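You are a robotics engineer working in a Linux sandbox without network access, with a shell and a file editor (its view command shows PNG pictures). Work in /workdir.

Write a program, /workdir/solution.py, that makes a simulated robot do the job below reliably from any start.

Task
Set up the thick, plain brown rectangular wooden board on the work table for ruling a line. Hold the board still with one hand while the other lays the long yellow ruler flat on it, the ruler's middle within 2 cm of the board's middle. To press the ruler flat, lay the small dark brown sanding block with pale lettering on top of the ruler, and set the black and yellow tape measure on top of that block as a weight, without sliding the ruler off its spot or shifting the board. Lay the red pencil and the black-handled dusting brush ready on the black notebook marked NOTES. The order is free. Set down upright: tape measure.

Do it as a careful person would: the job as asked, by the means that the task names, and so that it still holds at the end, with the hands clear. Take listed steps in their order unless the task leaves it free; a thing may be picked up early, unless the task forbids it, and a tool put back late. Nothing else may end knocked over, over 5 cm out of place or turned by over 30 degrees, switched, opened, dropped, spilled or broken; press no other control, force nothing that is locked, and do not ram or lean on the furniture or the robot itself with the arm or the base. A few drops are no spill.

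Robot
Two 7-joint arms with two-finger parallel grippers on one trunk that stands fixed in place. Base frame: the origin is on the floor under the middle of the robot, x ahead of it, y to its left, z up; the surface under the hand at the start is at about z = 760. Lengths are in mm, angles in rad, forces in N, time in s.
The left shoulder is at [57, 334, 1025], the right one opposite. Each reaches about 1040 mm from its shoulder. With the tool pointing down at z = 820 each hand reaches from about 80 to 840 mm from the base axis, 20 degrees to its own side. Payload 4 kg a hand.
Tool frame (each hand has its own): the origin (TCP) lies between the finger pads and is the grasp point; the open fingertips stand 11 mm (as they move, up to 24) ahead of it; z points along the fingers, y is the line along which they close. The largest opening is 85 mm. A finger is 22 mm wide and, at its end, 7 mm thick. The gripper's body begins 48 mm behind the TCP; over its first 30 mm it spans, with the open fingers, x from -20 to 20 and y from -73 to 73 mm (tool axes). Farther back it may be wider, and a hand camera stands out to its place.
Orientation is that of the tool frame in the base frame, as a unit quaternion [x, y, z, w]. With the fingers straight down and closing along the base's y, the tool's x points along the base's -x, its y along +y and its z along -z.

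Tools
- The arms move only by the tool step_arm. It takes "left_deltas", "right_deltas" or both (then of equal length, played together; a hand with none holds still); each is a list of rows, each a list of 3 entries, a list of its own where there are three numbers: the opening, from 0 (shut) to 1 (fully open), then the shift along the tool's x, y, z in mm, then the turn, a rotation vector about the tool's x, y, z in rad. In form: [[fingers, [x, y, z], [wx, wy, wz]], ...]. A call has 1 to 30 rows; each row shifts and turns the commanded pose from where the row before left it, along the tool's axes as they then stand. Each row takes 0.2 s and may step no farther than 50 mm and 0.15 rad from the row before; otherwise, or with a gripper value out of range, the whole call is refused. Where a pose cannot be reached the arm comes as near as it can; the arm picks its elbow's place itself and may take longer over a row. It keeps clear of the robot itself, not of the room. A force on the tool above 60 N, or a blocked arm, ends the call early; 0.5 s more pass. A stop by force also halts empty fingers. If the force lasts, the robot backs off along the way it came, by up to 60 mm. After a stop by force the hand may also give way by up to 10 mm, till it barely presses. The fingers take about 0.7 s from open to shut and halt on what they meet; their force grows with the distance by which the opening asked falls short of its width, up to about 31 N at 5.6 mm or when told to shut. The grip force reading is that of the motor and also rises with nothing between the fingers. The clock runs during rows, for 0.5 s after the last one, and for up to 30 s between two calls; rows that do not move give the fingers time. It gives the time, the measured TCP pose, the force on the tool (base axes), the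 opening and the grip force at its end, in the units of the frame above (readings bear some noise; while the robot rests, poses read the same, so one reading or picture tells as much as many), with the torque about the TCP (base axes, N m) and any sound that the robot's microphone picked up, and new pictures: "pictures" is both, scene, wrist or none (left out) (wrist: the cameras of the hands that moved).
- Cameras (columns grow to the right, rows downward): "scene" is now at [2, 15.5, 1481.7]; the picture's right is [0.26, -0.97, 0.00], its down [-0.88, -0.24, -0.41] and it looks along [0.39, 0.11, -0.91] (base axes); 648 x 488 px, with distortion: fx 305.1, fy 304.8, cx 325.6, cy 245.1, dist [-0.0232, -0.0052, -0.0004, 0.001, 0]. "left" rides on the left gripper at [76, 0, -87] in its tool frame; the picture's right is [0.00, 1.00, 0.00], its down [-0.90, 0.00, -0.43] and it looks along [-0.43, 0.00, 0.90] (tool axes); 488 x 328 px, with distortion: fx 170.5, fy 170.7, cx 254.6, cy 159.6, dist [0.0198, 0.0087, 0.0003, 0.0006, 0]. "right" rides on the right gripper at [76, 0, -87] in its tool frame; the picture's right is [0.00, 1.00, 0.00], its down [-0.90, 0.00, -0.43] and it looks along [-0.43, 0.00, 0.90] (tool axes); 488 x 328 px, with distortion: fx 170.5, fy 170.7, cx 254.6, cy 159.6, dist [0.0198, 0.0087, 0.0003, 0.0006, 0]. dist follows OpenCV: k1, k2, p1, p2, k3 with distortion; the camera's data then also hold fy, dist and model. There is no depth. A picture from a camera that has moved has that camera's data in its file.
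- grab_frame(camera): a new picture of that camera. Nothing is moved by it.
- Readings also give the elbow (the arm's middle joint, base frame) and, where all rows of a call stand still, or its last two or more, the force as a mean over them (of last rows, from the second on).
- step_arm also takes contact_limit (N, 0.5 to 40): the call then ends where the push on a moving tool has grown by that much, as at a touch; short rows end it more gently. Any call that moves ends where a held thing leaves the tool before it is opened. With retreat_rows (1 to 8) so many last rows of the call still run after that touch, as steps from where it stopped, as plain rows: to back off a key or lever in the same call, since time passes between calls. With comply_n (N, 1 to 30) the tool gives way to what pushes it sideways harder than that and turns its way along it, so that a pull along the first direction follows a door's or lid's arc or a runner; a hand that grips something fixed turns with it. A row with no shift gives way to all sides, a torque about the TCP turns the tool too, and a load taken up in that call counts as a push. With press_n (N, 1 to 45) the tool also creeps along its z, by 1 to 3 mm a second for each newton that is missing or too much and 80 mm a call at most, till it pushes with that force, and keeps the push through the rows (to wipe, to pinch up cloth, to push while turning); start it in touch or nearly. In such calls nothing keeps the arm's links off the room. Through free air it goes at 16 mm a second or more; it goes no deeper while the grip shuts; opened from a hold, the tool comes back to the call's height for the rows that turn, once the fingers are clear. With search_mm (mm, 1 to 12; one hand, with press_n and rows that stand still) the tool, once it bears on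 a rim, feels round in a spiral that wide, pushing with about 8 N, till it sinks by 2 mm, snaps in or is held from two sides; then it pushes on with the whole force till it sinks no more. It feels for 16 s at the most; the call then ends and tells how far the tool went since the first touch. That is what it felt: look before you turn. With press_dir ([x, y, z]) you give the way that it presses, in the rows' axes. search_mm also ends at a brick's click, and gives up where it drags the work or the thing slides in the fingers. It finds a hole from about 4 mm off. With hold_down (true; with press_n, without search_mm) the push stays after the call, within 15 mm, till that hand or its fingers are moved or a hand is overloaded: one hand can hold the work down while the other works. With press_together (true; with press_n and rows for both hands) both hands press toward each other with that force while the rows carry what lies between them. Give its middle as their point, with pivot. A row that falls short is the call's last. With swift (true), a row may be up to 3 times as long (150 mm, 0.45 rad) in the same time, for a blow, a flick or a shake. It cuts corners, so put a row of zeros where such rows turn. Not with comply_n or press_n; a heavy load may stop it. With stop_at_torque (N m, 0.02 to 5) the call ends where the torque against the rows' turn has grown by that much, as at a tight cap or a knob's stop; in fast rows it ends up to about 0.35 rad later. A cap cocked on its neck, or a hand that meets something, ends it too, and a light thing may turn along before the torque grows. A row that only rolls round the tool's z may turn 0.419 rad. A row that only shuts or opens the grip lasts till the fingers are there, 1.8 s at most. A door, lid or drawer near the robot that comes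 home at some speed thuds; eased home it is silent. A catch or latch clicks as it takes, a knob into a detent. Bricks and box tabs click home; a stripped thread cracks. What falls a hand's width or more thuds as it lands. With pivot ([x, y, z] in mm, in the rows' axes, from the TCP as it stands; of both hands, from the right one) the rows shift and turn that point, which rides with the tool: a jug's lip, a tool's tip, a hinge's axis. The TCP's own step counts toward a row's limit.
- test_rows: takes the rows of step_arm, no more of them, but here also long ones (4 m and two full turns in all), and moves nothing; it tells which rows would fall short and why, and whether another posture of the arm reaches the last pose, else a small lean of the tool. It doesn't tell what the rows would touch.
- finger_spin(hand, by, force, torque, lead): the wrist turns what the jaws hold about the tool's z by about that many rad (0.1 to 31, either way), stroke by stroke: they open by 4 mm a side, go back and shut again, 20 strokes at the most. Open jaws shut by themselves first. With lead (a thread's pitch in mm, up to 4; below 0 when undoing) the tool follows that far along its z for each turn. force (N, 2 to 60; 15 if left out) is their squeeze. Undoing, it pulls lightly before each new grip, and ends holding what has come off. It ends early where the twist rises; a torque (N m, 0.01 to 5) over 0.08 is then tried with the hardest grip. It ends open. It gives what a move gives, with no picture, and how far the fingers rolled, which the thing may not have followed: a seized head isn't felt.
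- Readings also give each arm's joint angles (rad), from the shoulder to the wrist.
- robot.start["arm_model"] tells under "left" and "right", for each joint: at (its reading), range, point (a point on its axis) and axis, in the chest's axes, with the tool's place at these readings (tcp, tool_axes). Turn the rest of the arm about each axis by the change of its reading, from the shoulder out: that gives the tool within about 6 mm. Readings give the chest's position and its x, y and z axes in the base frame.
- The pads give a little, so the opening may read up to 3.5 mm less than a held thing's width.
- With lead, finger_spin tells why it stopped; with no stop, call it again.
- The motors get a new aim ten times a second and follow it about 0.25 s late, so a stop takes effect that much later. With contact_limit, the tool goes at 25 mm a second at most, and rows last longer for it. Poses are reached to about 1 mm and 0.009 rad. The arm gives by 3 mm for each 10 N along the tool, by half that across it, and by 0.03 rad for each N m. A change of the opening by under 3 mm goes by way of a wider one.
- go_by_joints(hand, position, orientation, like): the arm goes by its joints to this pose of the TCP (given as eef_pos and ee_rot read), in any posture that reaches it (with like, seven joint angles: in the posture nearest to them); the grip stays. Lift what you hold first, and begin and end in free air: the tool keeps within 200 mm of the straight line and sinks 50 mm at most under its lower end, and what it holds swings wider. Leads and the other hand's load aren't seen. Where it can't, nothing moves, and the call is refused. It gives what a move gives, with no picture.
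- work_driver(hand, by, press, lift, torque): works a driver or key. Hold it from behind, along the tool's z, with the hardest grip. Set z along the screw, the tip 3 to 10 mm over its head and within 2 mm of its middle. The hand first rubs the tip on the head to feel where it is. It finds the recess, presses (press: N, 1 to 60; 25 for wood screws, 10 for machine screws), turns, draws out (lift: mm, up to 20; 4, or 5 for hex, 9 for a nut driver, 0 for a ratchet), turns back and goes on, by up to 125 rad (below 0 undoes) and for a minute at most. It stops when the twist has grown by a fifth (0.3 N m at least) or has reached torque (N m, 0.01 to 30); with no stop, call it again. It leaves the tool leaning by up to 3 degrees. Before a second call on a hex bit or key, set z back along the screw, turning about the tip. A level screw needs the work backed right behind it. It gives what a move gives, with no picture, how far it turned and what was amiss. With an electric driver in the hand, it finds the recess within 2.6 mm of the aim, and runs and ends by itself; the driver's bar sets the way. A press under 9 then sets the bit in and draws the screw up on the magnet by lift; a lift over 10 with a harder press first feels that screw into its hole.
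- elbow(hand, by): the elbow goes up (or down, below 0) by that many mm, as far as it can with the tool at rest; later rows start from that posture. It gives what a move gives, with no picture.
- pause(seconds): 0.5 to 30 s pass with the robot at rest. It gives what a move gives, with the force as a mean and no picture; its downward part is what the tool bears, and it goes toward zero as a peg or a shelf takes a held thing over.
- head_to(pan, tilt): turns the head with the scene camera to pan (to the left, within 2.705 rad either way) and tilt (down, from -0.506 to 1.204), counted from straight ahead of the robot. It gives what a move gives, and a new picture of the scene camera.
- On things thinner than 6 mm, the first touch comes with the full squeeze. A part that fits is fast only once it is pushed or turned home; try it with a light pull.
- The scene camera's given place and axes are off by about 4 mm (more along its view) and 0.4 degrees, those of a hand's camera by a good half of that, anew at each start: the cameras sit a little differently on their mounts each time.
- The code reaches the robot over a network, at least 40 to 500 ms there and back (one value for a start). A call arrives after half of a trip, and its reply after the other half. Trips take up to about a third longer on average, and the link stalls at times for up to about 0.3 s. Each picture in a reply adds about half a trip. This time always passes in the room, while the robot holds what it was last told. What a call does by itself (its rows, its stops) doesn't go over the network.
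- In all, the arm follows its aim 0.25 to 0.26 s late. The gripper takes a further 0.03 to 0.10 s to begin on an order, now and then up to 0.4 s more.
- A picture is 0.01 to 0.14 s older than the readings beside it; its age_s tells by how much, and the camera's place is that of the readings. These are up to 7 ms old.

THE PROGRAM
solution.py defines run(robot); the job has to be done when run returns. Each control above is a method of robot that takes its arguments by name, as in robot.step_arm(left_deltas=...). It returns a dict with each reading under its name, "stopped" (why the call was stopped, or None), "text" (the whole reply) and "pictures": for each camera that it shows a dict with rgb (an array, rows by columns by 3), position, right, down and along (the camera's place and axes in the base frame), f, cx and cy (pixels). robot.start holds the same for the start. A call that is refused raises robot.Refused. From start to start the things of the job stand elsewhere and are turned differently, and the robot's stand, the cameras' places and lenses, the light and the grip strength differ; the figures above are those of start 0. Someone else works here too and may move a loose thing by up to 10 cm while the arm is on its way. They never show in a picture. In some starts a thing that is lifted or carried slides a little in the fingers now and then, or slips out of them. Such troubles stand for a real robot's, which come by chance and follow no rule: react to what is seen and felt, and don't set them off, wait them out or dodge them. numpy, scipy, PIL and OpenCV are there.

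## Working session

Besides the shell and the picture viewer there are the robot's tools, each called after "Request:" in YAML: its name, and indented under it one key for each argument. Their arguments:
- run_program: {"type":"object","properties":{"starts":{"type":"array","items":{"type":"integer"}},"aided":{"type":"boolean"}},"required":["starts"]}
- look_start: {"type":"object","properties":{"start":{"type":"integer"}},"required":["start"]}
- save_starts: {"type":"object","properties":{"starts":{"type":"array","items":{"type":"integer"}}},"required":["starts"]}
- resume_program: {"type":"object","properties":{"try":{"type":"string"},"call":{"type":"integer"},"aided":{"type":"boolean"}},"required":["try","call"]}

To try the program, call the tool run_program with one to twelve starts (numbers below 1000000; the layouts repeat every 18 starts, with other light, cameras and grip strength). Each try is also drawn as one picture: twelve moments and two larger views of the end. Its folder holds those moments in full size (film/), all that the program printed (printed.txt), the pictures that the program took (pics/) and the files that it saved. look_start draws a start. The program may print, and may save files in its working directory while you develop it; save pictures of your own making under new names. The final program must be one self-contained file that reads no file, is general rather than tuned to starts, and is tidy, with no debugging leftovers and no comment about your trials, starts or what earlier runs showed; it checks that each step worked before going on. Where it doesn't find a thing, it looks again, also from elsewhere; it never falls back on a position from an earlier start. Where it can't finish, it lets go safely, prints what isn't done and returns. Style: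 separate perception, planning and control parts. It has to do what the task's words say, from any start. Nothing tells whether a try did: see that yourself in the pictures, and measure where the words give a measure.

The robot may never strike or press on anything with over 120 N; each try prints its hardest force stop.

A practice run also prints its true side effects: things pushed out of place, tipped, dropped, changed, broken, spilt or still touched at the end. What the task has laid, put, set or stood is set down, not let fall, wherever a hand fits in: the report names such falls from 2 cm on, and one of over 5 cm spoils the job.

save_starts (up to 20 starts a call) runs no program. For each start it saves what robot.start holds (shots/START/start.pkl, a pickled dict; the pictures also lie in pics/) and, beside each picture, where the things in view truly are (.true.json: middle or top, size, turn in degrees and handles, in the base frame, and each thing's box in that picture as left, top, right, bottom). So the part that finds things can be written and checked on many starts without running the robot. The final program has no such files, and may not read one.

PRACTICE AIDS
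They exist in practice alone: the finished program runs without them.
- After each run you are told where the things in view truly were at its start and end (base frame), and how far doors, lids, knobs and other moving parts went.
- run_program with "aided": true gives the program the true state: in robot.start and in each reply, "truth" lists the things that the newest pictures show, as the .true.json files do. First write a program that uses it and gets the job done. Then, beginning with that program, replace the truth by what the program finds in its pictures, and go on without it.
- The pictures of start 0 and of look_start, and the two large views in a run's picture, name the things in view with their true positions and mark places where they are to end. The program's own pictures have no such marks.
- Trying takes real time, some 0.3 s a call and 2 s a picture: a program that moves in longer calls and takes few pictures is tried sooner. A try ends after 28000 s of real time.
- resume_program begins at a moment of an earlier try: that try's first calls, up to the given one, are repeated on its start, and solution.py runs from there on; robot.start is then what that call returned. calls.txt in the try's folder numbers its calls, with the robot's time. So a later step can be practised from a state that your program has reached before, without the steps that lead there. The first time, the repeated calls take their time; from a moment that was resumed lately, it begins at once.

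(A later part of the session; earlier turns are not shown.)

```bash
cd /workdir && cat src/p1_model.py
```

```text
"""Sets up a board for ruling a line, and lays a pencil and a brush on a notebook.

The parts are: the model of things and robot, perception, planning, control, and the job
that ties them together. Lengths are in mm, angles in rad, places in the base frame.
"""
from dataclasses import dataclass, field, replace
from functools import partial
from itertools import product

import cv2
import numpy as np
from scipy.ndimage import gaussian_filter1d
from scipy.sparse import csr_matrix
from scipy.sparse.csgraph import dijkstra
from scipy.spatial.transform import Rotation

# ======================================================================================
# Model: the things of the job and the robot's body
# ======================================================================================

TABLE_Z = 760.0
TRAVEL_HEIGHT = 150.0           # of empty fingers above the table; clears the tallest things on it
HANDS = ("left", "right")
SIDE = {"left": 1.0, "right": -1.0}
OTHER = {"left": "right", "right": "left"}
FULL_OPENING = 85.0
HAND_LENGTH = 310.0             # from the wrist's centre to the TCP
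UP = np.array([0.0, 0.0, 1.0])


@dataclass(frozen=True)
class Thing:
    """A thing of the job, with the size of the box around it."""
    name: str
    length: float
    width: float
    height: float


BOARD = Thing("board", 200, 120, 30)
NOTEBOOK = Thing("notebook", 210, 155, 13)
RULER = Thing("ruler", 312, 34, 3)
BLOCK = Thing("sanding block", 110, 60, 13)
TAPE = Thing("tape measure", 72, 32, 67)
PENCIL = Thing("pencil", 172, 8, 8)
BRUSH = Thing("dusting brush", 155, 22, 24)
THINGS = (BOARD, NOTEBOOK, RULER, BLOCK, TAPE, PENCIL, BRUSH)
GOES_ON = {PENCIL: NOTEBOOK, BRUSH: NOTEBOOK, RULER: BOARD, BLOCK: RULER, TAPE: BLOCK}   # in working order


def foundation(thing):
    """The thing at the bottom of the pile to which a thing belongs."""
    return foundation(GOES_ON[thing]) if thing in GOES_ON else thing


def direction(angle):
    """The level unit vector (or vectors) at this angle from the base's x."""
    return np.stack([np.cos(angle), np.sin(angle)], -1)


def wrap(angle, period=2 * np.pi):
    return (angle + period / 2) % period - period / 2


@dataclass(frozen=True, eq=False)
class Spot:
    """Where a thing lies: its middle, the way of its length, the height of its underside."""
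    thing: Thing
    xy: np.ndarray
    yaw: float
    base: float = TABLE_Z

    @property
    def top(self):
        return self.base + self.thing.height

    @property
    def axes(self):
        return direction(np.array([self.yaw, self.yaw + np.pi / 2]))

    def to_base(self, local):
        return self.xy + np.asarray(local, float) @ self.axes

    def to_local(self, xy):
        return (np.asarray(xy, float) - self.xy) @ self.axes.T

    def outline(self, step=None):
        """The corners of the footprint or, with a step, points all round it."""
        half = np.array([self.thing.length, self.thing.width]) / 2
        corners = half * np.array([[1, 1], [-1, 1], [-1, -1], [1, -1]])
        if step:
            corners = np.vstack([np.linspace(a, b, int(np.linalg.norm(b - a) / step) + 2)
                                 for a, b in zip(corners, np.roll(corners, -1, 0))])
        return self.to_base(corners)

    def corners(self, margin=0.0):
        """The eight corners of the box around the thing, widened by a margin."""
        half = np.array([self.thing.length, self.thing.width]) / 2 + margin
        return np.array([[*self.to_base(half * signs), z] for *signs, z
                         in product((-1, 1), (-1, 1), (self.base, self.top))])

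    def level_distance(self, xy):
        """How far points lie outside the footprint (negative inside)."""
        over = np.abs(self.to_local(xy)) - np.array([self.thing.length, self.thing.width]) / 2
        return np.linalg.norm(np.maximum(over, 0), axis=-1) + np.minimum(over.max(-1), 0)

    def distance(self, points):
        """How far points in space lie from the thing, which counts as solid down to the table."""
        level, above = self.level_distance(points[..., :2]), points[..., 2] - self.top
        return (np.hypot(np.maximum(level, 0), np.maximum(above, 0))
                + np.minimum(np.maximum(level, above), 0))

    def carried(self, before, after):
        """This spot, taken along by a thing that went from one spot to another."""
        return replace(self, xy=after.to_base(before.to_local(self.xy)), yaw=self.yaw + after.yaw - before.yaw,
                       base=self.base + after.base - before.base)

    def shift_from(self, other):
        """The most that a point on the thing's axis lies away from its place at another spot."""
        turn = abs(wrap(self.yaw - other.yaw, np.pi))
        return np.linalg.norm(self.xy - other.xy) + turn * min(self.thing.length / 2, 60)


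# An aim is a pose of a hand: x, y, z of the TCP, heading, tilt, roll. With no tilt and roll
# the fingers point down and the tool's -x points along the heading. A tilt turns the tool
# about the line along which the fingers close; below zero it lifts the camera's side.

def tool_axes(aim):
    """The tool's rotation matrix at an aim, or the matrices at an array of aims."""
    aim = np.asarray(aim, float)
    angles = (aim[..., [3, 5, 4]] * [1, 1, -1]).reshape(-1, 3)
    matrices = Rotation.from_euler("ZXY", angles).as_matrix() * [-1, 1, -1]
    return matrices.reshape(aim.shape[:-1] + (3, 3))


def shifted(aim, shift):
    return np.asarray(aim, float) + np.concatenate([shift, np.zeros(3)])


def carried_aim(aim, before, after):
    """An aim, taken along by a thing that went from one spot to another."""
    return np.array([*after.to_base(before.to_local(aim[:2])), aim[2], aim[3] + after.yaw - before.yaw, *aim[4:]])


def tip_length(opening):
    """How far the fingertips stand ahead of the TCP at an opening."""
    return np.interp(opening, [0, 12, 25, 38, 51, 68, 85], [24.2, 24.3, 24, 22.9, 20.6, 16.6, 10.9])


def hand_spheres(opening):
    """The hand as spheres (x, y, z, radius) in the tool frame; the first twelve are the pads."""
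    tip, half = tip_length(opening), opening / 2
    pairs = list(product((-1, 1), repeat=2))
    spheres = [(7 * i, j * (half + r), tip - back, r)
               for back, r in ((4, 4), (17, 5), (30, 6)) for i, j in pairs]
    spheres += [(7 * i, j * (half + 16), tip - 46, 14) for i, j in pairs]
    spheres += [(5 * i, j * (half / 2 + 40), -72, 15) for i, j in pairs]
    spheres += [(0, 0, -68, 24), (0, 0, -112, 40), (0, 0, -160, 41),         # palm
                (82, 0, -98, 23), (-45, 0, -100, 22),                        # camera, back box
                (60, -25, -152, 26), (60, 25, -152, 26),                     # sensor bar
                (0, 0, -210, 44), (0, 0, -260, 48), (0, 0, -HAND_LENGTH, 55)]
    return np.array(spheres, float)


def with_radii(centres, radii):
    return np.concatenate([centres, np.broadcast_to(radii, centres.shape[:-1])[..., None]], -1)


def place_spheres(aim, spheres):
    """Tool-frame spheres in the base frame, at an aim or at each of an array of aims."""
    aim = np.asarray(aim, float)
    return with_radii(aim[..., None, :3] + spheres[:, :3] @ np.swapaxes(tool_axes(aim), -1, -2), spheres[:, 3])


def sphere_gaps(sets, others):
    """The least gap between each of some sets of spheres and one set of others."""
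    sets, gaps = np.float32(sets), np.inf
    x, y, z, radii = np.ascontiguousarray(np.moveaxis(sets, -1, 0))
    for other in np.float32(others):
        apart = np.sqrt((x - other[0]) ** 2 + (y - other[1]) ** 2 + (z - other[2]) ** 2)
        gaps = np.minimum(gaps, apart - other[3])
    return (gaps - radii).min(-1)


class Arm:
    """What one arm can reach, judged by the wrist's place relative to the shoulder."""
    NEAREST, FARTHEST = 256.0, 721.0
    TWIST_LIMIT = 2.55          # of the last joint, with room for the elbow's own choice
    ELBOW_RISE, LINK_RADIUS = 400.0, 62.0

    def __init__(self, hand, start):
        self.hand, self.side = hand, SIDE[hand]
        points = np.array(start["arm_model"][hand]["point"], float)
        chest, axes = np.array(start["chest position"]), np.array(start["chest axes"])
        self.shoulder = chest + np.array([*points[0, :2], points[1, 2]]) @ axes

    def to_wrist(self, aim):
        aim = np.asarray(aim, float)
        return aim[..., :3] - HAND_LENGTH * tool_axes(aim)[..., 2] - self.shoulder

    def azimuth(self, aim):
        wrist = self.to_wrist(aim)
        return np.arctan2(wrist[..., 1], wrist[..., 0])

    def twist(self, aim):
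        """About the angle of the last joint at an aim, with the elbow up."""
        return wrap(np.pi - self.side * (np.asarray(aim)[..., 3] - self.azimuth(aim)))

    def unwound(self, aim, twist=0.0):
        """The same pose, with the full turns in its heading that put the last joint near twist."""
        aim = np.array(aim, float)
        wanted = self.azimuth(aim) + self.side * (np.pi - twist)
        aim[..., 3] = wanted + wrap(aim[..., 3] - wanted)
        return aim

    def within_reach(self, aim):
        """The aim, moved level if it is out of reach or would stand the upper arm on end."""
        wrist = self.to_wrist(aim)
        radius = np.linalg.norm(wrist[:2])
        least = self.NEAREST + 0.25 * max(0, wrist[2] - 100)
        most = np.sqrt(self.FARTHEST ** 2 - wrist[2] ** 2)
        return shifted(aim, [*(wrist[:2] * (np.clip(radius, least, most) / radius - 1)), 0])

    def overlook(self, aim, spot):
        """An aim above another from which the hand's camera sees a spot and its surroundings."""
        z = tool_axes(aim)[:, 2]
        rise = max(TABLE_Z + TRAVEL_HEIGHT - spot.base, 120, 0.6 * spot.thing.length)
        return self.within_reach(shifted(aim, z * rise / z[2]))

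    def plumb_overlook(self, heading, spot):
        """The like, straight over the spot's middle."""
        return self.overlook([*spot.xy, spot.top + 20, heading, 0, 0], spot)

    def rest_aim(self):
        """Where the hand waits, clear of the work and of the head's view of it."""
        azimuth = self.side * 1.0
        return self.unwound([*(self.shoulder[:2] + 400 * direction(azimuth)), TABLE_Z + 290, azimuth + np.pi, 0, 0])

    def route(self, start, goal):
        """Waypoints for the empty hand: up over all things, across and down, all within reach."""
        goal = self.unwound(goal)
        ends = [shifted(aim, max(0, TABLE_Z + TRAVEL_HEIGHT + 24 - aim[2]) * UP) for aim in (start, goal)]
        return [self.within_reach(aim) for aim in np.linspace(*ends, 9)] + [goal]

    def spheres(self, aim, in_hand):
        """The given tool-frame spheres at an aim, and the links as if they ran level at the elbow's height."""
        links = self.shoulder + np.linspace(0, 1, 9)[:, None] * self.to_wrist(aim)[..., None, :] * [1, 1, 0]
        return np.concatenate([place_spheres(aim, in_hand), with_radii(links + self.ELBOW_RISE * UP, self.LINK_RADIUS)], -2)

    def strain(self, aim):
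        """A cost for being near the arm's limits; infinite beyond them."""
        stretch, twist = np.linalg.norm(self.to_wrist(aim), axis=-1), np.abs(self.twist(aim))
        room = np.minimum(stretch - self.NEAREST, self.FARTHEST - stretch)
        cost = np.maximum(0, 1 - room / 25) * 0.4 + 0.1 * twist + np.maximum(0, twist - 1.9)
        return np.where((room < 0) | (twist > self.TWIST_LIMIT), np.inf, cost)


def body_spheres(reading, arms):
    """Both arms with their hands as spheres (x, y, z, radius) in the base frame."""
    spheres = []
    for hand, arm in arms.items():
        axes = Rotation.from_quat(reading[f"{hand}_ee_rot"]).as_matrix()
        own = hand_spheres(reading[f"{hand}_width"])
        pivots = np.array([(14 * i, 16 * j, -66, 9) for i, j in product((-1, 1), repeat=2)])
        knuckles = np.linspace(own[8:12] + [0, 0, -16, 2], pivots, 5).reshape(-1, 4)
        own = np.vstack([own, (own[:16] + own[4:20]) / 2, knuckles])
        own[:, :3] = reading[f"{hand}_eef_pos"] + own[:, :3] @ axes.T
        wrist, elbow = reading[f"{hand}_eef_pos"] - HAND_LENGTH * axes[:, 2], reading[f"{hand}_elbow"]
        joints = [wrist, elbow, arm.shoulder, arm.shoulder - 300 * UP]
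        links = np.vstack([np.linspace(a, b, 9) for a, b in zip(joints, joints[1:])])
        spheres += [own + [0, 0, 0, 2], with_radii(links, arm.LINK_RADIUS)]
    return np.vstack(spheres)
```

```bash
cd /workdir && cat src/p3_planning.py
```

```text
# ======================================================================================
# Planning: grasps, places, the hold on the board, and paths
# ======================================================================================

COLUMN = Thing("arm's column", 110, 110, 400)
PAD_HALF_WIDTH = 11.0
FAST, CAREFUL, SLOW = (46.0, 0.14), (26.0, 0.08), (15.0, 0.04)      # the most a row shifts and turns


@dataclass(frozen=True)
class Style:
    """How a thing may be gripped and carried."""
    width: float                # between the pads, when held
    opening: float              # on the way down
    tips: float                 # height of the fingertips above its underside
    pinch: float                # height at which the pads meet it
    offsets: tuple              # places along its length
    most_tilt: float
    round: bool = False         # may be gripped at any angle about its length
    clearance: float = 17.0     # under it while it is carried
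    pace: tuple = CAREFUL


STYLES = {
    RULER: Style(34, 44, -2.0, 2, (0, -20, 20, -40, 40, -60, 60), 0.65, clearance=14, pace=SLOW),
    BLOCK: Style(60, 79, 1.5, 7, (0, -15, 15, -30, 30), 0.9),
    TAPE: Style(32, 58, 20, 34, (0,), 0.9),
    PENCIL: Style(8, 26, 0.4, 4, (0, -20, 20, -40, 40, -60, 60), 0.8),
    BRUSH: Style(20, 40, 2.0, 12, (0, -15, 15, -30, 30, -45, 45), 0.95, round=True),
}


@dataclass(frozen=True)
class Grasp:
    """How a hand holds a thing: its turn against the thing's length, its lean, its offset."""
    hand: str
    thing: Thing
    turn: float
    tilt: float
    roll: float
    along: float

    def aim(self, spot):
        """The hand's aim while the held thing is at this spot."""
        style = STYLES[self.thing]
        aim = np.array([0, 0, 0, spot.yaw + self.turn, self.tilt, self.roll])
        x, _, z = tool_axes(aim).T
        aim[2] = spot.base + style.tips + self.tip_depth(style.width)
        ahead = (aim[2] - spot.base - style.pinch) / -z[2]
        ahead = min(ahead, tip_length(style.width) - 2)
        aside = (spot.base + style.pinch - aim[2] - ahead * z[2]) / x[2] if abs(x[2]) > 0.05 else 0
        pinch = ahead * z + np.clip(aside, -8, 8) * x
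        aim[:2] = spot.to_base([self.along, 0]) - pinch[:2]
        return aim

    def resembles(self, other):
        return ((self.hand, self.thing, self.turn, self.along) == (other.hand, other.thing, other.turn, other.along)
                and abs(self.tilt - other.tilt) < 0.2)

    def tip_depth(self, opening):
        """How far the fingers' lowest corner is below the TCP at an opening."""
        x, y, z = np.abs(tool_axes([0, 0, 0, 0, self.tilt, self.roll])[2])
        return tip_length(opening) * z + PAD_HALF_WIDTH * x + (opening / 2 + 7) * y

    def spot(self, aim):
        """Where the held thing is while the hand is at this aim."""
        at_origin = Spot(self.thing, np.zeros(2), aim[3] - self.turn, 0.0)
        shift = aim[:3] - self.aim(at_origin)[:3]
        return replace(at_origin, xy=shift[:2], base=shift[2])


@dataclass(frozen=True, eq=False)
class Transfer:
    """A way to take a thing elsewhere."""
    cost: float
    grasp: Grasp
    target: Spot
    hold: np.ndarray = None     # the aim at which the other hand presses on the board meanwhile


@dataclass(frozen=True, eq=False)
class Planner:
    """Chooses grasps and places by cost: little lean, far from limits, clear of other things."""
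    arms: dict
    spots: dict
    terrain: Terrain
    failed: list = field(default_factory=list)      # transfers that were blocked

    def obstacles(self, *leave_out):
        columns = [Spot(COLUMN, arm.shoulder[:2], 0.0) for arm in self.arms.values()]
        return columns + [spot for thing, spot in self.spots.items() if thing not in leave_out]

    def aim_costs(self, hand, aims, opening, obstacles):
        """The cost of each aim: the arm's strain, and the hand's nearness to things."""
        aims = np.asarray(aims, float)
        costs = self.arms[hand].strain(aims)
        able = np.isfinite(costs)
        if able.any():
            spheres = hand_spheres(opening)
            centres = place_spheres(aims[able], spheres)[..., :3]
            gaps = np.min([spot.distance(centres) for spot in obstacles], 0) - spheres[:, 3]
            heights = centres[..., 2] - spheres[:, 3] - TABLE_Z
            sunk = np.maximum(0, self.terrain.solid[self.terrain.index(centres[..., :2])] - heights)
            costs[able] += (np.maximum(0, 10 - gaps.min(1)) ** 2 / 25 + sunk[:, 12:].mean(1) / 30
                            + np.maximum(0, 28 - heights[:, 12:].min(1)) ** 2 / 100)
        return costs

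    def grasp_options(self, spot, hands):
        """The feasible grasps of a thing with their costs, cheapest first."""
        style, options = STYLES[spot.thing], []
        tilts = [t for t in np.arange(-12, 7) * 0.08 if abs(t) <= style.most_tilt]
        rolls = (0, -0.15, 0.15, -0.3, 0.3) if style.round else (0,)
        for hand in hands:
            grasps = [Grasp(hand, spot.thing, *values) for values in product((0, np.pi), tilts, rolls, style.offsets)]
            costs = self.aim_costs(hand, [g.aim(spot) for g in grasps], style.opening, self.obstacles(spot.thing))
            options += [(cost + 1.5 * abs(g.tilt) + 5 * abs(g.roll) + abs(g.along) / 30
                         + 0.4 * sum(g.resembles(other.grasp) for other in self.failed), g)
                        for cost, g in zip(costs, grasps) if np.isfinite(cost)]
        return sorted(options, key=lambda option: option[0])

    def place_options(self, grasp, spot, targets):
        """The feasible ones of the (cost, spot) targets for a thing held at a spot, cheapest first."""
        if not targets:
            return []
        arm = self.arms[grasp.hand]
        below = [thing for thing, other in self.spots.items() if other.top <= targets[0][1].base + 1]
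        aims = np.array([grasp.aim(target) for _, target in targets])
        costs = self.aim_costs(grasp.hand, aims, STYLES[grasp.thing].opening, self.obstacles(grasp.thing, *below))
        costs += np.abs(arm.unwound(aims)[:, 3] - arm.unwound(grasp.aim(spot))[3]) * grasp.thing.length / 700
        options = [(cost + extra, target) for cost, (extra, target) in zip(costs, targets) if np.isfinite(cost)]
        return sorted(options, key=lambda option: option[0])

    def transfers(self, thing, targets, hands=HANDS, count=8):
        """The best ways to take a thing to one of the targets, cheapest first."""
        spot, best = self.spots[thing], []
        for pick_cost, grasp in self.grasp_options(spot, hands):
            if len(best) >= count and pick_cost > best[count - 1].cost:
                break
            best += [Transfer(pick_cost + place_cost, grasp, target)
                     for place_cost, target in self.place_options(grasp, spot, targets)[:2]]
            best.sort(key=lambda transfer: transfer.cost)
        return best[:count]

    def crowding(self, spot, room, more=()):
        """A cost for a thing lying nearer than room to others that stand higher than its base."""
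        outline = np.vstack([spot.outline(step=10), spot.xy])
        gaps = [other.level_distance(outline).min() for other in [*self.obstacles(spot.thing), *more]
                if other.top > spot.base + 1]
        gap = min(gaps, default=np.inf)
        return 3 * max(0, 1 - gap / room) ** 2 + (50 if gap < 6 else 0)

    def targets(self, thing):
        """The spots at which the job would have a thing, with their costs."""
        below, targets = self.spots[GOES_ON[thing]], []
        for turn in np.arange(24) * np.pi / 12:
            spot, askew = Spot(thing, below.xy, below.yaw + turn, below.top), abs(wrap(turn, np.pi))
            if below.thing is not NOTEBOOK:
                targets.append((1.5 * askew + self.crowding(spot, 60), spot))
                continue
            for across in (-45, -27, 0, 27, 45):        # leaves room for a second thing
                beside = replace(spot, xy=spot.to_base([0, across]))
                overhang = max(0, below.level_distance(beside.outline()).max() + 8)
                targets.append((overhang / 6 + askew / 2 + abs(abs(across) - 27) / 25 + self.crowding(beside, 35), beside))
        return targets

    def parking(self, thing, near, keep_clear=()):
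        """Spots on the bare table where a thing is out of the way, with their costs."""
        targets = []
        free = (cv2.dilate(self.terrain.heights(), self.terrain.disc(30)) == 0) & (self.terrain.depth(self.terrain.cells) > 35)
        for *offset, yaw in product(*[np.arange(-480, 481, 40)] * 2, np.arange(8) * np.pi / 4):
            spot = Spot(thing, near + offset, yaw)
            if free[self.terrain.index(spot.outline(step=20))].all():
                targets.append((np.hypot(*offset) / 200 + 3 * self.crowding(spot, 90, keep_clear), spot))
        return sorted(targets, key=lambda target: target[0])[:150]

    def holds(self, hand, target):
        """The aims at which a hand can press on the board beside a ruler's target, with their costs."""
        board, arm = self.spots[BOARD], self.arms[hand]
        rulers = [self.spots[RULER], target]
        points = board.to_base(list(product((-80, -55, -28, 0, 28, 55, 80), (-43, -22, 0, 22, 43))))
        points = points[(np.minimum(*(ruler.level_distance(points) for ruler in rulers)) > 20)
                        & (self.terrain.depth(points) > 20)]
        leans = [(0, 0)] + [pair for a in (-0.6, -0.45, -0.3, 0.3, 0.45, 0.6) for pair in ((a, 0), (0, a))]
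        aims = np.array([[*xy, board.top, heading, *lean] for xy, heading, lean
                         in product(points, np.arange(12) * np.pi / 6, leans)]).reshape(-1, 6)
        if not len(aims):
            return aims, np.zeros(0)
        axes = tool_axes(aims)
        aims[:, :3] -= tip_length(0) * axes[:, :, 2]
        aims[:, 2] += PAD_HALF_WIDTH * np.abs(axes[:, 2, 0]) + 7 * np.abs(axes[:, 2, 1])
        lifted = [replace(ruler, base=ruler.base + 35) for ruler in rulers]
        costs = self.aim_costs(hand, aims, 0, self.obstacles(BOARD, RULER) + lifted)
        wrists, coming = arm.shoulder + arm.to_wrist(aims), rulers[0].xy - board.xy
        costs += (np.abs(aims[:, 4]) + 1.5 * np.abs(aims[:, 5]) + np.maximum(0, 220 - wrists[:, 0]) / 100
                  + (aims[:, :2] - board.xy) @ coming / (np.linalg.norm(coming) + 50) / 150)
        for other in self.failed:
            if other.hold is not None and other.grasp.hand != hand:
                costs += 0.4 * (np.linalg.norm(arm.to_wrist(aims) - arm.to_wrist(other.hold), axis=1) < 60)
        return aims[costs < 5], costs[costs < 5]

    def with_hold(self, transfer):
        """The transfer, with the best aims at which the free hand can press on the board meanwhile."""
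        grasp, arm, holder = transfer.grasp, self.arms[transfer.grasp.hand], self.arms[OTHER[transfer.grasp.hand]]
        aims, costs = self.holds(holder.hand, transfer.target)
        if not len(aims):
            return []
        pick, place = (arm.unwound(grasp.aim(end)) for end in (self.spots[RULER], transfer.target))
        low = [shifted(aim, height * UP) for aim, height in product((pick, place), (0, 60))]
        high = [aim for goal in (arm.overlook(pick, self.spots[RULER]), arm.rest_aim())
                for aim in arm.route(arm.overlook(place, self.spots[BOARD]), goal)[:9:2]]
        laying = np.vstack([*arm.spheres(low, hand_spheres(STYLES[RULER].opening)[8:]),
                            *arm.spheres(high, hand_spheres(FULL_OPENING)[8:])])
        gaps = sphere_gaps(holder.spheres(aims, hand_spheres(0)[8:]), laying)
        costs += np.where(gaps > 20, np.maximum(0, 60 - gaps) ** 2 / 400, np.inf)
        return [replace(transfer, cost=transfer.cost + costs[i], hold=aims[i])
                for i in np.argsort(costs)[:2] if np.isfinite(costs[i])]

    def layings(self):
        """The ways to lay the ruler while the other hand holds the board, cheapest first."""
        transfers = [held for hand in HANDS for transfer in self.transfers(RULER, self.targets(RULER), [hand])
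                     for held in self.with_hold(transfer)]
        return sorted(transfers, key=lambda transfer: transfer.cost)

    def rehearse(self, transfer):
        """The cost of a transfer with that of the height of its way, and the spots that its thing passes."""
        grasp = transfer.grasp
        start = self.arms[grasp.hand].unwound(grasp.aim(self.spots[grasp.thing]))
        passed = [grasp.spot(aim) for aim in LowPath(self, grasp, start, transfer.target, transfer.hold).waypoints()]
        return transfer.cost + max(spot.base - TABLE_Z for spot in passed) / 20, passed[::6] + [transfer.target]

    def clearings(self, layings):
        """The ways to put the tall tape measure aside, if the ruler is much easier to lay without it."""
        without = replace(self, spots={thing: spot for thing, spot in self.spots.items() if thing is not TAPE})
        for easiest in without.layings()[:1]:
            cost, passed = without.rehearse(easiest)
            if not layings or self.rehearse(layings[0])[0] > cost + 1:
                block = self.spots[BLOCK]
                passed += [replace(block, xy=xy) for xy in np.linspace(block.xy, easiest.target.xy, 10)]
                return self.transfers(TAPE, self.parking(TAPE, self.spots[TAPE].xy, passed))
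        return []

    def plans(self, thing, to_its_place):
        """The transfers that get a thing on toward its place, best first, and then those that put it aside."""
        if to_its_place and thing is RULER:
            layings = self.layings()
            yield from self.clearings(layings) + layings
        elif to_its_place:
            yield from self.transfers(thing, self.targets(thing))
        yield from self.transfers(thing, self.parking(thing, self.spots[foundation(thing)].xy))

    def ways(self, transfer):
        """The main aims through which a transfer takes each hand that has a part in it."""
        hand, spot = transfer.grasp.hand, self.spots[transfer.grasp.thing]
        arm, other = self.arms[hand], self.arms[OTHER[hand]]
        pick, place = (arm.unwound(transfer.grasp.aim(end)) for end in (spot, transfer.target))
        ways = {hand: [arm.overlook(pick, spot), pick, *arm.route(pick, place)]}
        if transfer.hold is not None:
            hold = other.unwound(transfer.hold)
            ways[other.hand] = [other.plumb_overlook(hold[3], self.spots[BOARD]), shifted(hold, 40 * UP), hold]
        return ways

    def viewpoints(self, spot, present):
        """The (hand, aim) from which a hand's camera sees a spot, easiest first from the present aims."""
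        options = []
        for (hand, arm), turn, tilt in product(self.arms.items(), np.arange(4) * np.pi / 2, (0, -0.3, -0.6)):
            aim = arm.unwound([*spot.xy, spot.base + 24, spot.yaw + turn, tilt, 0])
            overlook = arm.overlook(aim, spot)
            astray = np.linalg.norm(np.cross(overlook[:3] - aim[:3], tool_axes(aim)[:, 2]))
            way = np.linalg.norm((overlook - present[hand])[:4] * [1, 1, 1, 150])
            twist = max(0, abs(arm.twist(overlook)) - 2)
            options.append((astray / 60 + abs(tilt) + way / 800 + 5 * twist, hand, overlook))
        return [option[1:] for option in sorted(options, key=lambda option: option[0])[:6]]


class LowPath:
    """Finds a way for a held thing that stays just above the table, so that a slip does no harm."""
    GRID, TURN_STEP, ROOM = 20.0, 0.2, 260.0    # of the search, and how far it looks to the sides
    MARGIN, WIDE_MARGIN = 10.0, 34.0            # that must be kept, and that is kept if possible

    def __init__(self, planner, grasp, start, target, hold=None):
        self.arm, self.terrain, self.style = planner.arms[grasp.hand], planner.terrain, STYLES[grasp.thing]
        self.start, self.goal = np.array(start), self.arm.unwound(grasp.aim(target))
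        self.holder = None if hold is None else planner.arms[OTHER[grasp.hand]].spheres(hold, hand_spheres(0))
        self.lever = max(grasp.thing.length / 2, 80)
        self.lowest = self.goal[2] - target.base + TABLE_Z + self.style.clearance
        outline = np.vstack([target.xy, target.outline(step=20)])
        underside = np.column_stack([outline, np.full(len(outline), target.base)]) - self.goal[:3]
        self.probes = np.vstack([np.column_stack([underside @ tool_axes(self.goal), np.zeros(len(outline))]),
                                 hand_spheres(self.style.width)])       # the first is the thing's middle
        heights = self.terrain.heights()
        for aim in (self.start, self.goal):
            self.clear_around(heights, aim)
        for spot in planner.obstacles(grasp.thing):
            covered = spot.level_distance(self.terrain.cells) < self.terrain.CELL / 2
            heights[covered] = np.maximum(heights[covered], spot.top - TABLE_Z)
        self.reaches = np.ceil(self.probes[:, 3] / self.terrain.CELL).astype(int)
        self.maps = {margin: np.array([cv2.dilate(heights, self.terrain.disc(reach * self.terrain.CELL + margin))
                                       for reach in range(self.reaches.max() + 1)])
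                     for margin in (self.MARGIN, self.WIDE_MARGIN)}

    def clear_around(self, heights, aim):
        """Caps the terrain's bounds where the hand and its thing are known to fit."""
        for *xy, z, radius in place_spheres(aim, self.probes):
            under = np.linalg.norm(self.terrain.cells - xy, axis=-1) < radius + self.MARGIN + 18
            heights[under] = np.minimum(heights[under], max(0, z - radius - TABLE_Z))

    def aims_at(self, states, margin):
        """The lowest aims at states (x, y, heading) at which all is clear by a margin."""
        aims = np.tile(self.goal, (len(states), 1))
        aims[:, [0, 1, 3]], aims[:, 2] = states, 0
        centres = place_spheres(aims, self.probes)
        ground = self.maps[margin][(self.reaches, *self.terrain.index(centres[..., :2]))]
        aims[:, 2] = TABLE_Z + self.style.clearance + (ground + self.probes[:, 3] - centres[..., 2]).max(1)
        return aims

    def costs(self, states):
        """For each state the cost of a millimetre of way, and the hand's height."""
        aims, wide = (self.aims_at(states, margin) for margin in (self.MARGIN, self.WIDE_MARGIN))
        spheres = self.arm.spheres(aims, self.probes)
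        inside = self.terrain.depth(spheres[:, 0, :2])
        costs = (1 + np.maximum(0, aims[:, 2] - self.lowest) / 14 + (wide[:, 2] - aims[:, 2]) / 50
                 + np.clip(75 - inside, 0, None) ** 2 / 500 + np.minimum(2 * self.arm.strain(aims), 500))
        if self.holder is not None:
            costs += np.maximum(0, 30 - sphere_gaps(spheres, self.holder)) ** 2 / 30
        return costs, aims[:, 2]

    def cheapest_states(self):
        """The cheapest way through a grid of states, from the start to the goal."""
        start, goal = self.start[[0, 1, 3]], self.goal[[0, 1, 3]]
        axes = [start[i] + self.GRID * np.arange((min(0, goal[i] - start[i]) - self.ROOM) // self.GRID,
                                                 (max(0, goal[i] - start[i]) + self.ROOM) // self.GRID) for i in (0, 1)]
        axes.append(np.linspace(start[2], goal[2], int(abs(goal[2] - start[2]) / self.TURN_STEP) + 2))
        states = np.stack(np.meshgrid(*axes, indexing="ij"), -1)
        numbers, states = np.arange(states.size // 3).reshape(states.shape[:3]), states.reshape(-1, 3)
        costs, heights = np.concatenate([self.costs(states[i:i + 1500]) for i in range(0, len(states), 1500)], 1)
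        pairs = []
        for step in product((-1, 0, 1), (-1, 0, 1), (0, 1)):
            here, there = ([slice(max(0, sign * s), n + min(0, sign * s)) for s, n in zip(step, numbers.shape)]
                           for sign in (-1, 1))
            pairs.append([numbers[tuple(here)].ravel(), numbers[tuple(there)].ravel()])
        a, b = np.concatenate(pairs, 1)
        scale = np.array([1, 1, self.lever])
        weights = (np.linalg.norm((states[a] - states[b]) * scale, axis=1) * (costs[a] + costs[b]) / 2
                   + np.abs(heights[a] - heights[b]) + 1e-3)
        first, last = (np.linalg.norm((states - end) * scale, axis=1).argmin() for end in (start, goal))
        _, before = dijkstra(csr_matrix((weights, (a, b))), indices=first, return_predecessors=True)
        way = [last]
        while before[way[-1]] >= 0:
            way.append(before[way[-1]])
        return np.vstack([start, states[way[-2:0:-1]], goal])

    def waypoints(self):
        """Aims straight up from the start, smoothly across, and down to just above the goal."""
        states = self.cheapest_states()
        marks = np.append(0, np.cumsum(np.linalg.norm(np.diff(states, axis=0) * [1, 1, self.lever], axis=1) + 1e-6))
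        at = np.linspace(0, marks[-1], int(marks[-1] / 5) + 2)
        states = np.column_stack([np.interp(at, marks, column) for column in states.T])
        states = gaussian_filter1d(np.pad(states, ((12, 12), (0, 0)), "reflect", reflect_type="odd"), 3, axis=0)[12:-12]
        aims = self.aims_at(states, self.MARGIN)
        aims[:, 2] = (aims[:, 2] - 0.7 * np.maximum(0, np.abs(at[:, None] - at) - 8)).max(1)
        return [*aims, shifted(self.goal, self.style.clearance * UP)]
```

```bash
cd /workdir && cat src/p4_control.py src/p5_job.py
```

```text
# ======================================================================================
# Control: moving the hands, feeling for contact, taking pictures
# ======================================================================================

MOST_ROWS = 30


class Rig:
    """The robot's controls, with the latest readings and what each hand was last told."""

    def __init__(self, robot):
        self.robot, self.reading = robot, robot.start
        self.arms = {hand: Arm(hand, robot.start) for hand in HANDS}
        self.aims = {hand: self.measured(hand) for hand in HANDS}
        self.openings = {hand: FULL_OPENING for hand in HANDS}

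    def call(self, control, **arguments):
        reply = getattr(self.robot, control)(**arguments)
        self.reading = {**self.reading, **reply}
        return reply

    def joints(self, hand):
        return np.array(self.reading[f"{hand}_joint angles"])

    def measured(self, hand):
        axes = Rotation.from_quat(self.reading[f"{hand}_ee_rot"]).as_matrix()
        heading, roll, tilt = Rotation.from_matrix(axes * [-1, 1, -1]).as_euler("ZXY")
        return self.arms[hand].unwound([*self.reading[f"{hand}_eef_pos"], heading, -tilt, roll], self.joints(hand)[6])

    def is_at(self, hand, aim, tolerance=15.0):
        measured = self.measured(hand)
        turn = Rotation.from_matrix(tool_axes(measured).T @ tool_axes(aim)).magnitude()
        return max(np.linalg.norm(measured[:3] - aim[:3]), 200 * turn) < tolerance

    def width(self, hand):
        return self.reading[f"{hand}_width"]

    def rows(self, hand, aims):
        """The rows that take the commanded pose through these aims."""
        aims = np.array([self.aims[hand], *aims])
        axes = tool_axes(aims)
        grip = float(np.clip(self.openings[hand] / FULL_OPENING, 0, 1))
        return [[grip, (axes[i].T @ (aims[i + 1, :3] - aims[i, :3])).tolist(),
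                 Rotation.from_matrix(axes[i].T @ axes[i + 1]).as_rotvec().tolist()]
                for i in range(len(aims) - 1)]

    def steps(self, hand, waypoints, pace):
        """Aims along the waypoints, one for each row, that start and end gently."""
        points = np.array([self.aims[hand], *waypoints])
        legs = np.diff(points, axis=0)
        lengths = np.maximum(np.linalg.norm(legs[:, :3], axis=1) / pace[0], np.abs(legs[:, 3:]).sum(1) / pace[1])
        marks = np.append(0, np.cumsum(lengths + 1e-9))
        speeds = np.ones(int(np.ceil(marks[-1])) + (marks[-1] > 1))
        speeds[[0, -1]] = 0.5 if len(speeds) > 1 else 1
        at = np.cumsum(speeds) / speeds.sum() * marks[-1]
        return list(np.column_stack([np.interp(at, marks, column) for column in points.T]))

    def can_follow(self, hand, waypoints):
        """Whether the arm gets through these waypoints from where it is."""
        aims = self.steps(hand, waypoints, FAST)
        aims = aims[::-1][::len(aims) // MOST_ROWS + 1][::-1]
        try:
            reply = self.robot.test_rows(**{f"{hand}_deltas": self.rows(hand, aims)})
        except self.robot.Refused:
            return False
        return f"{hand} hand would fall short" not in reply

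    def step(self, hand, aims, **options):
        """One call with a row for each aim. Tells whether the hand got to the last one."""
        reply = self.call("step_arm", **{f"{hand}_deltas": self.rows(hand, aims)}, **options)
        self.aims[hand] = np.array(aims[-1])
        cut_short = reply["stopped"] or any(key.startswith(f"{hand} hand out of reach") for key in reply)
        for either in HANDS:
            if (cut_short and either == hand) or not self.is_at(either, self.aims[either], 6.0):
                self.aims[either] = self.measured(either)
        return not reply["stopped"] and self.is_at(hand, aims[-1])

    def play(self, hand, aims, **options):
        return all(self.step(hand, part, **options) for part in np.array_split(aims, -(-len(aims) // MOST_ROWS)))

    def follow(self, hand, waypoints, pace=FAST, **options):
        return self.play(hand, self.steps(hand, waypoints, pace), **options)

    def change_posture(self, hand, aim, joints):
        """Goes to an aim high in free air by the joints, in the posture nearest to the given one."""
        self.call("go_by_joints", hand=hand, position=aim[:3].tolist(), like=list(joints),
                  orientation=Rotation.from_matrix(tool_axes(aim)).as_quat().tolist())
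        self.aims[hand] = self.measured(hand)

    def trimmed(self, hand, aim):
        """The aim to command so that the hand, as it now deviates, gets to this one."""
        most = np.array([6, 6, 6, 0.03, 0.03, 0.03])
        return aim + np.clip(self.aims[hand] - self.measured(hand), -most, most)

    def feel_down(self, hand, aim, margin, depth):
        """Goes to a margin above an aim, and creeps down to a depth below it, until the hand touches.

        Gives how far above the aim it stopped, or None if it met nothing."""
        near = shifted(aim, margin * UP)
        if self.follow(hand, [near], (5.0, 0.03), contact_limit=5):
            near = self.trimmed(hand, near)
            if self.play(hand, [shifted(near, -down * UP) for down in np.arange(margin + depth)], contact_limit=3):
                return None
        return self.measured(hand)[2] - aim[2]

    def set_fingers(self, hand, opening):
        self.openings[hand] = opening
        self.step(hand, [self.aims[hand]])
        return self.width(hand)

    def press_down(self, hand, force):
        """Presses straight down, and keeps pressing until the hand is moved."""
        down = tool_axes(self.aims[hand]).T @ -UP
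        self.step(hand, [self.aims[hand]] * 8, press_n=force, press_dir=down.tolist(), hold_down=True)
        self.aims[hand] = self.measured(hand)

    def bearing(self, hand):
        """The force with which a hand presses down."""
        return self.reading[f"{hand}_contact_force"][2]

    def turn_head(self, pan, tilt):
        self.call("head_to", pan=pan, tilt=tilt)

    def view(self, camera):
        picture = self.call("grab_frame", camera=camera)["pictures"][camera]
        return View(picture, body_spheres(self.reading, self.arms))


# ======================================================================================
# The job: look, take, carry, set down, check, and try again after a setback
# ======================================================================================

HEAD_POSES = ((0.15, 0.95), (-0.4, 1.0), (0.7, 1.0), (0.1, 1.2))    # pan and tilt
GOOD_FIT, POOR_FIT = 0.76, 0.62     # of a sighting: what is believed at first, and at last
HOLDING_FORCE = 10.0
MOST_TRIES = 25                     # for each thing


class Setback(Exception):
    """A step did not work out; the job goes on from what is found afterwards."""


class Blocked(Setback):
    """A hand did not get where it should, which speaks against trying the same plan again."""


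def require(condition, complaint, setback=Setback):
    if not condition:
        raise setback(complaint)


class Job:
    def __init__(self, robot):
        self.robot, self.rig, self.scene = robot, Rig(robot), Scene()
        self.terrain = self.planner = None
        self.grasp = None           # of the thing that is in a hand
        self.holder = None          # the hand that presses on the board
        self.doubted = []           # things whose spots need a close look
        self.postures = {}          # each arm's joint angles at rest
        self.tries = dict.fromkeys(THINGS, 0)

    # Looking

    def view(self, camera):
        view = self.rig.view(camera)
        self.terrain.clear_up(view, self.scene.spots.values())
        return view

    def convincing(self, sighting):
        """Whether to believe a sighting; the bar sinks each time that the thing was not found."""
        misses = sum(spot.thing is sighting.spot.thing for spot in self.scene.refuted)
        return sighting.seen > 0.45 and sighting.fit > max(GOOD_FIT - 0.035 * misses, POOR_FIT)

    def update(self, view, *things):
        """Updates the spots of the things that a view shows well, and gives those things."""
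        found = []
        for thing in things:
            sighting = self.scene.nearby(view, thing)
            if self.convincing(sighting):
                self.scene.settle(sighting.spot)
                found.append(thing)
        return found

    def survey(self):
        """Finds all things with the head's camera, from another side if some are not in view."""
        self.rest(*HANDS)
        best, views = {}, []
        for pose in HEAD_POSES:
            self.rig.turn_head(*pose)
            views.append(self.rig.view("scene"))
            for thing in THINGS:
                if thing not in best or best[thing].score < POOR_FIT:
                    sightings = [self.scene.anywhere(views[-1], thing), best.get(thing)]
                    best[thing] = max(filter(None, sightings), key=lambda sighting: sighting.score)
                    self.scene.spots[thing] = best[thing].spot
            if min(sighting.score for sighting in best.values()) >= POOR_FIT:
                break
        self.terrain = Terrain(views[0], self.scene.spots.values())
        self.planner = Planner(self.rig.arms, self.scene.spots, self.terrain)

    def inspect(self, thing):
        """Looks from close by at a thing and what lies on it. Tells whether it is there."""
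        spot = self.scene.spots[thing]
        for hand, aim in self.planner.viewpoints(spot, self.rig.aims):
            self.rest(OTHER[hand])
            if self.rig.can_follow(hand, self.rig.arms[hand].route(self.rig.aims[hand], aim)):
                self.travel(hand, aim)
                return thing in self.update(self.view(hand), thing, *self.scene.riders(thing))
        return False

    def find(self, thing):
        """Finds a thing whose spot is in doubt: where it was, or else wherever the head sees it."""
        for pose in (None, *HEAD_POSES):
            if pose:
                self.scene.refuted.append(self.scene.spots[thing])
                self.rest(*HANDS)
                self.rig.turn_head(*pose)
                self.scene.spots[thing] = self.scene.anywhere(self.view("scene"), thing).spot
            if self.inspect(thing):
                self.doubted.remove(thing)
                return
        raise Setback(f"the {thing.name} is not to be found")

    def confirm(self, camera, spot, tolerance):
        """Requires a close look to show a thing near a spot, and gives where it is."""
        if spot.thing not in self.update(self.view(camera), spot.thing):
            self.doubted.append(spot.thing)
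            raise Setback(f"the {spot.thing.name} is not where it was")
        now = self.scene.spots[spot.thing]
        require(now.shift_from(spot) < tolerance, f"the {spot.thing.name} has moved")
        return now

    def confirm_destination(self, thing):
        """Requires that the thing under the loaded hand has stayed, as far as the cameras see past the load."""
        hand, before = self.grasp.hand, self.scene.spots[thing]
        for camera in (hand, "scene"):
            sighting = self.scene.nearby(self.view(camera), thing, [self.grasp.spot(self.rig.measured(hand))])
            if sighting.seen > 0.25 and sighting.fit > GOOD_FIT:
                moved = sighting.spot.shift_from(before) > 30
                if moved or camera == hand:
                    self.scene.settle(sighting.spot)
                if moved:
                    self.doubted.append(thing)
                    raise Setback(f"the {thing.name} has moved")
                return

    def review(self):
        """Checks the finished work with the head's camera, and doubts what looks otherwise."""
        self.rest(*HANDS)
        self.rig.turn_head(*HEAD_POSES[0])
        view = self.view("scene")
        for thing, spot in self.scene.spots.items():
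            sighting = self.scene.nearby(view, thing)
            if sighting.fit < POOR_FIT or sighting.spot.shift_from(spot) > 25:
                self.doubted.append(thing)

    # Moving an empty hand

    def travel(self, hand, aim):
        rig = self.rig
        rig.openings[hand] = FULL_OPENING
        arrived = rig.follow(hand, rig.arms[hand].route(rig.aims[hand], aim))
        require(arrived, f"the {hand} hand did not get through", Blocked)

    def rest(self, *hands):
        """Takes hands to their rest, and untwists an arm that has come into an odd posture."""
        rig = self.rig
        for hand in hands:
            aim = rig.arms[hand].rest_aim()
            if not rig.is_at(hand, aim):
                rig.openings[hand] = FULL_OPENING
                rig.follow(hand, rig.arms[hand].route(rig.aims[hand], aim))
                usual = self.postures.setdefault(hand, rig.joints(hand))
                if rig.aims[hand][2] > aim[2] - 60 and np.abs(rig.joints(hand) - usual).max() > 2.3:
                    rig.change_posture(hand, aim, usual)

    def withdraw(self, hand):
        """Lifts a hand straight off whatever it is at."""
        rig = self.rig
        way = [shifted(rig.aims[hand], height * UP) for height in (10, 55)]
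        if rig.aims[hand][2] < TABLE_Z + TRAVEL_HEIGHT:
            rig.follow(hand, [way[0], rig.arms[hand].within_reach(way[1])], CAREFUL)

    # Holding the board

    def hold_board(self, aim):
        """Presses on the board with the closed fingertips of the hand that the aim is for."""
        rig, hand, planned = self.rig, self.holder, self.scene.spots[BOARD]
        arm = rig.arms[hand]
        self.travel(hand, arm.plumb_overlook(aim[3], planned))
        aim = arm.unwound(carried_aim(aim, planned, self.confirm(hand, planned, 30)))
        rig.openings[hand] = 0
        way = [arm.within_reach(shifted(aim, height * UP)) for height in (80, 35)]
        require(rig.follow(hand, way), "the board is out of reach", Blocked)
        touch = rig.feel_down(hand, aim, 6, 8)
        if touch is None or abs(touch) > 5:
            self.doubted.append(BOARD)
            raise Blocked("the fingers did not meet the board")
        rig.press_down(hand, HOLDING_FORCE)
        self.require_hold()

    def require_hold(self):
        require(self.rig.bearing(self.holder) > HOLDING_FORCE / 2, "the board is not held", Blocked)

    def release_board(self):
        """Lets go of the board, after the other hand has made room."""
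        if self.holder:
            self.rest(OTHER[self.holder])
            self.withdraw(self.holder)
            self.holder = None

    # Taking a thing elsewhere

    def choose(self, thing):
        """The best transfer for a thing that the arms can follow: to its place, or else aside."""
        wanted = thing in GOES_ON and (GOES_ON[thing] not in GOES_ON or self.scene.in_place(GOES_ON[thing]))
        for transfer in self.planner.plans(thing, wanted):
            ways = self.planner.ways(transfer)
            self.rest(*map(OTHER.get, ways))
            if all(self.rig.can_follow(hand, self.rig.arms[hand].route(self.rig.aims[hand], way[0]) + way)
                   for hand, way in ways.items()):
                return transfer
        self.doubted.append(thing)
        raise Setback(f"there is no way to move the {thing.name}")

    def approach(self, grasp):
        """Brings the opened fingers just over a thing, looking twice on the way. Gives the grasp's aim."""
        rig, hand, thing = self.rig, grasp.hand, grasp.thing
        arm, style, spot = rig.arms[hand], STYLES[thing], self.scene.spots[thing]
        self.travel(hand, arm.overlook(grasp.aim(spot), spot))
        spot = self.confirm(hand, spot, 30)
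        rig.openings[hand] = style.opening
        low = arm.within_reach(shifted(arm.unwound(grasp.aim(spot)), (thing.height - style.tips + 28) * UP))
        require(rig.follow(hand, [low]), f"the {thing.name} is out of reach", Blocked)
        closer = self.scene.nearby(self.view(hand), thing).spot
        if closer.shift_from(spot) > 12:
            self.doubted.append(thing)
            raise Setback(f"the {thing.name} has moved")
        self.scene.settle(closer)
        return arm.unwound(grasp.aim(self.scene.spots[thing]))

    def take(self, grasp):
        """Grips a thing, after feeling with the fingertips for the ground beside it."""
        rig, hand, thing, style = self.rig, grasp.hand, grasp.thing, STYLES[grasp.thing]
        aim = self.approach(grasp)
        self.doubted.append(thing)
        if thing is TAPE:
            require(rig.follow(hand, [aim], (5.0, 0.03), contact_limit=4), f"the fingers met the {thing.name}", Blocked)
        else:
            above = style.tips + grasp.tip_depth(style.width) - grasp.tip_depth(style.opening)
            touch = rig.feel_down(hand, shifted(aim, -above * UP), 5, 5)
            require(touch is None or touch < max(5, thing.height - 4), f"the fingers met the {thing.name}", Blocked)
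            rig.play(hand, [shifted(rig.aims[hand], (above + (4 if touch is None else 0)) * UP)])
        width = rig.set_fingers(hand, 0)
        if not style.width - 5 < width < style.width + 4:
            rig.set_fingers(hand, style.opening)
            raise Blocked(f"the fingers did not close on the {thing.name}")
        self.grasp = grasp

    def require_grip(self):
        """Notes where the held thing is, and opens the hand if it has slipped out."""
        grasp, style = self.grasp, STYLES[self.grasp.thing]
        spot = grasp.spot(self.rig.measured(grasp.hand))
        self.scene.spots[grasp.thing] = replace(spot, base=float(self.scene.level(grasp.thing, spot.xy)))
        if self.rig.width(grasp.hand) < style.width - 5:
            self.grasp = None
            self.rig.set_fingers(grasp.hand, style.opening)
            raise Setback(f"the {grasp.thing.name} slipped out of the fingers")

    def carry(self, target):
        rig, hand = self.rig, self.grasp.hand
        way = LowPath(self.planner, self.grasp, rig.aims[hand], target, rig.aims.get(self.holder)).waypoints()
        arrived = rig.follow(hand, way, STYLES[self.grasp.thing].pace)
        self.require_grip()
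        require(arrived, f"the {hand} hand did not get through", Blocked)

    def set_down(self, target):
        """Lowers the held thing until it bears on what is under it, and lets go."""
        rig, grasp, style = self.rig, self.grasp, STYLES[self.grasp.thing]
        aim = shifted(rig.arms[grasp.hand].unwound(grasp.aim(target)), max(0, -style.tips) * UP)
        touch = rig.feel_down(grasp.hand, aim, 12, 8)
        self.require_grip()
        if touch is None:
            self.doubted += [foundation(grasp.thing), GOES_ON[grasp.thing]]
            raise Setback(f"nothing bears the {grasp.thing.name}")
        self.let_go()
        self.scene.spots[grasp.thing] = target

    def let_go(self):
        hand, style = self.grasp.hand, STYLES[self.grasp.thing]
        self.grasp = None
        self.rig.set_fingers(hand, min(style.opening, style.width + 16))
        self.withdraw(hand)

    def perform(self, transfer):
        """Carries out a transfer, and looks at how the thing and its pile lie afterwards."""
        grasp, arm = transfer.grasp, self.rig.arms[transfer.grasp.hand]
        base = self.scene.spots[foundation(grasp.thing)] if transfer.target.base > TABLE_Z else None
        target = partial(self.scene.following, transfer.target, base)
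        if transfer.hold is not None:
            self.holder = OTHER[grasp.hand]
            self.hold_board(transfer.hold)
            self.travel(grasp.hand, arm.overlook(grasp.aim(target()), base))
            self.confirm(grasp.hand, self.scene.spots[BOARD], 20)
        self.take(grasp)
        self.carry(target())
        if self.holder:
            self.require_hold()
        elif base:
            self.confirm_destination(base.thing)
        self.set_down(target())
        self.travel(grasp.hand, arm.overlook(grasp.aim(target()), base or target()))
        pile = [base.thing, *self.scene.riders(base.thing)] if base else [grasp.thing]
        if grasp.thing in self.update(self.view(grasp.hand), *pile):
            self.doubted.remove(grasp.thing)

    def bring(self, thing):
        """Gets a thing to its place, or one step nearer to that."""
        transfer = self.choose(thing)
        try:
            self.perform(transfer)
        except Blocked:
            self.planner.failed.append(transfer)
            raise
        self.clear_hands()

    # Recovering

    def put_aside(self):
        """Sets the held thing down on the bare table, or failing that right where it is."""
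        grasp, rig = self.grasp, self.rig
        try:
            here = grasp.spot(rig.measured(grasp.hand))
            options = self.planner.place_options(grasp, here, self.planner.parking(grasp.thing, here.xy))
            require(options, f"there is no room for the {grasp.thing.name}")
            self.carry(options[0][1])
            self.set_down(options[0][1])
        except (Setback, self.robot.Refused):
            if self.grasp:
                depth = rig.measured(grasp.hand)[2] - TABLE_Z
                rig.follow(grasp.hand, [shifted(rig.aims[grasp.hand], -depth * UP)], (3.0, 0.03), contact_limit=3)
                self.let_go()

    def clear_hands(self):
        """Leaves both hands empty and off the work."""
        if self.grasp:
            self.put_aside()
        for hand in HANDS:
            if hand != self.holder:
                self.withdraw(hand)
        self.release_board()

    # The whole

    def next_step(self):
        """The next thing that needs attention and what to do with it, or None."""
        for thing in self.doubted:
            if self.tries[thing] < MOST_TRIES:
                return thing, self.find
        for thing, below in GOES_ON.items():
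            ready = below not in GOES_ON or self.scene.in_place(below)
            if ready and not self.scene.in_place(thing):
                top = [thing, *self.scene.riders(thing)][-1]
                if self.tries[top] < MOST_TRIES and not {top, below} & set(self.doubted):
                    return top, self.bring
        return None

    def work(self):
        """Takes step after step until nothing is left that can be done."""
        while step := self.next_step():
            thing, action = step
            try:
                self.tries[thing] += action == self.bring
                action(thing)
            except (Setback, self.robot.Refused) as setback:
                print(f"Setback: {setback}.")
                self.tries[thing] += 3 * (action == self.find)
                self.clear_hands()
            self.doubted = list(dict.fromkeys(self.doubted))

    def run(self):
        self.survey()
        for _ in range(3):
            self.work()
            self.review()
            if not self.doubted:
                break
        self.work()
        self.rest(*HANDS)
        undone = [thing for thing in GOES_ON if thing in self.doubted or not self.scene.in_place(thing)]
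        for thing in undone:
            print(f"Not done: the {thing.name} is not seen to lie on the {GOES_ON[thing].name}.")
        if not undone:
            print("Done.")


def run(robot):
    Job(robot).run()
```

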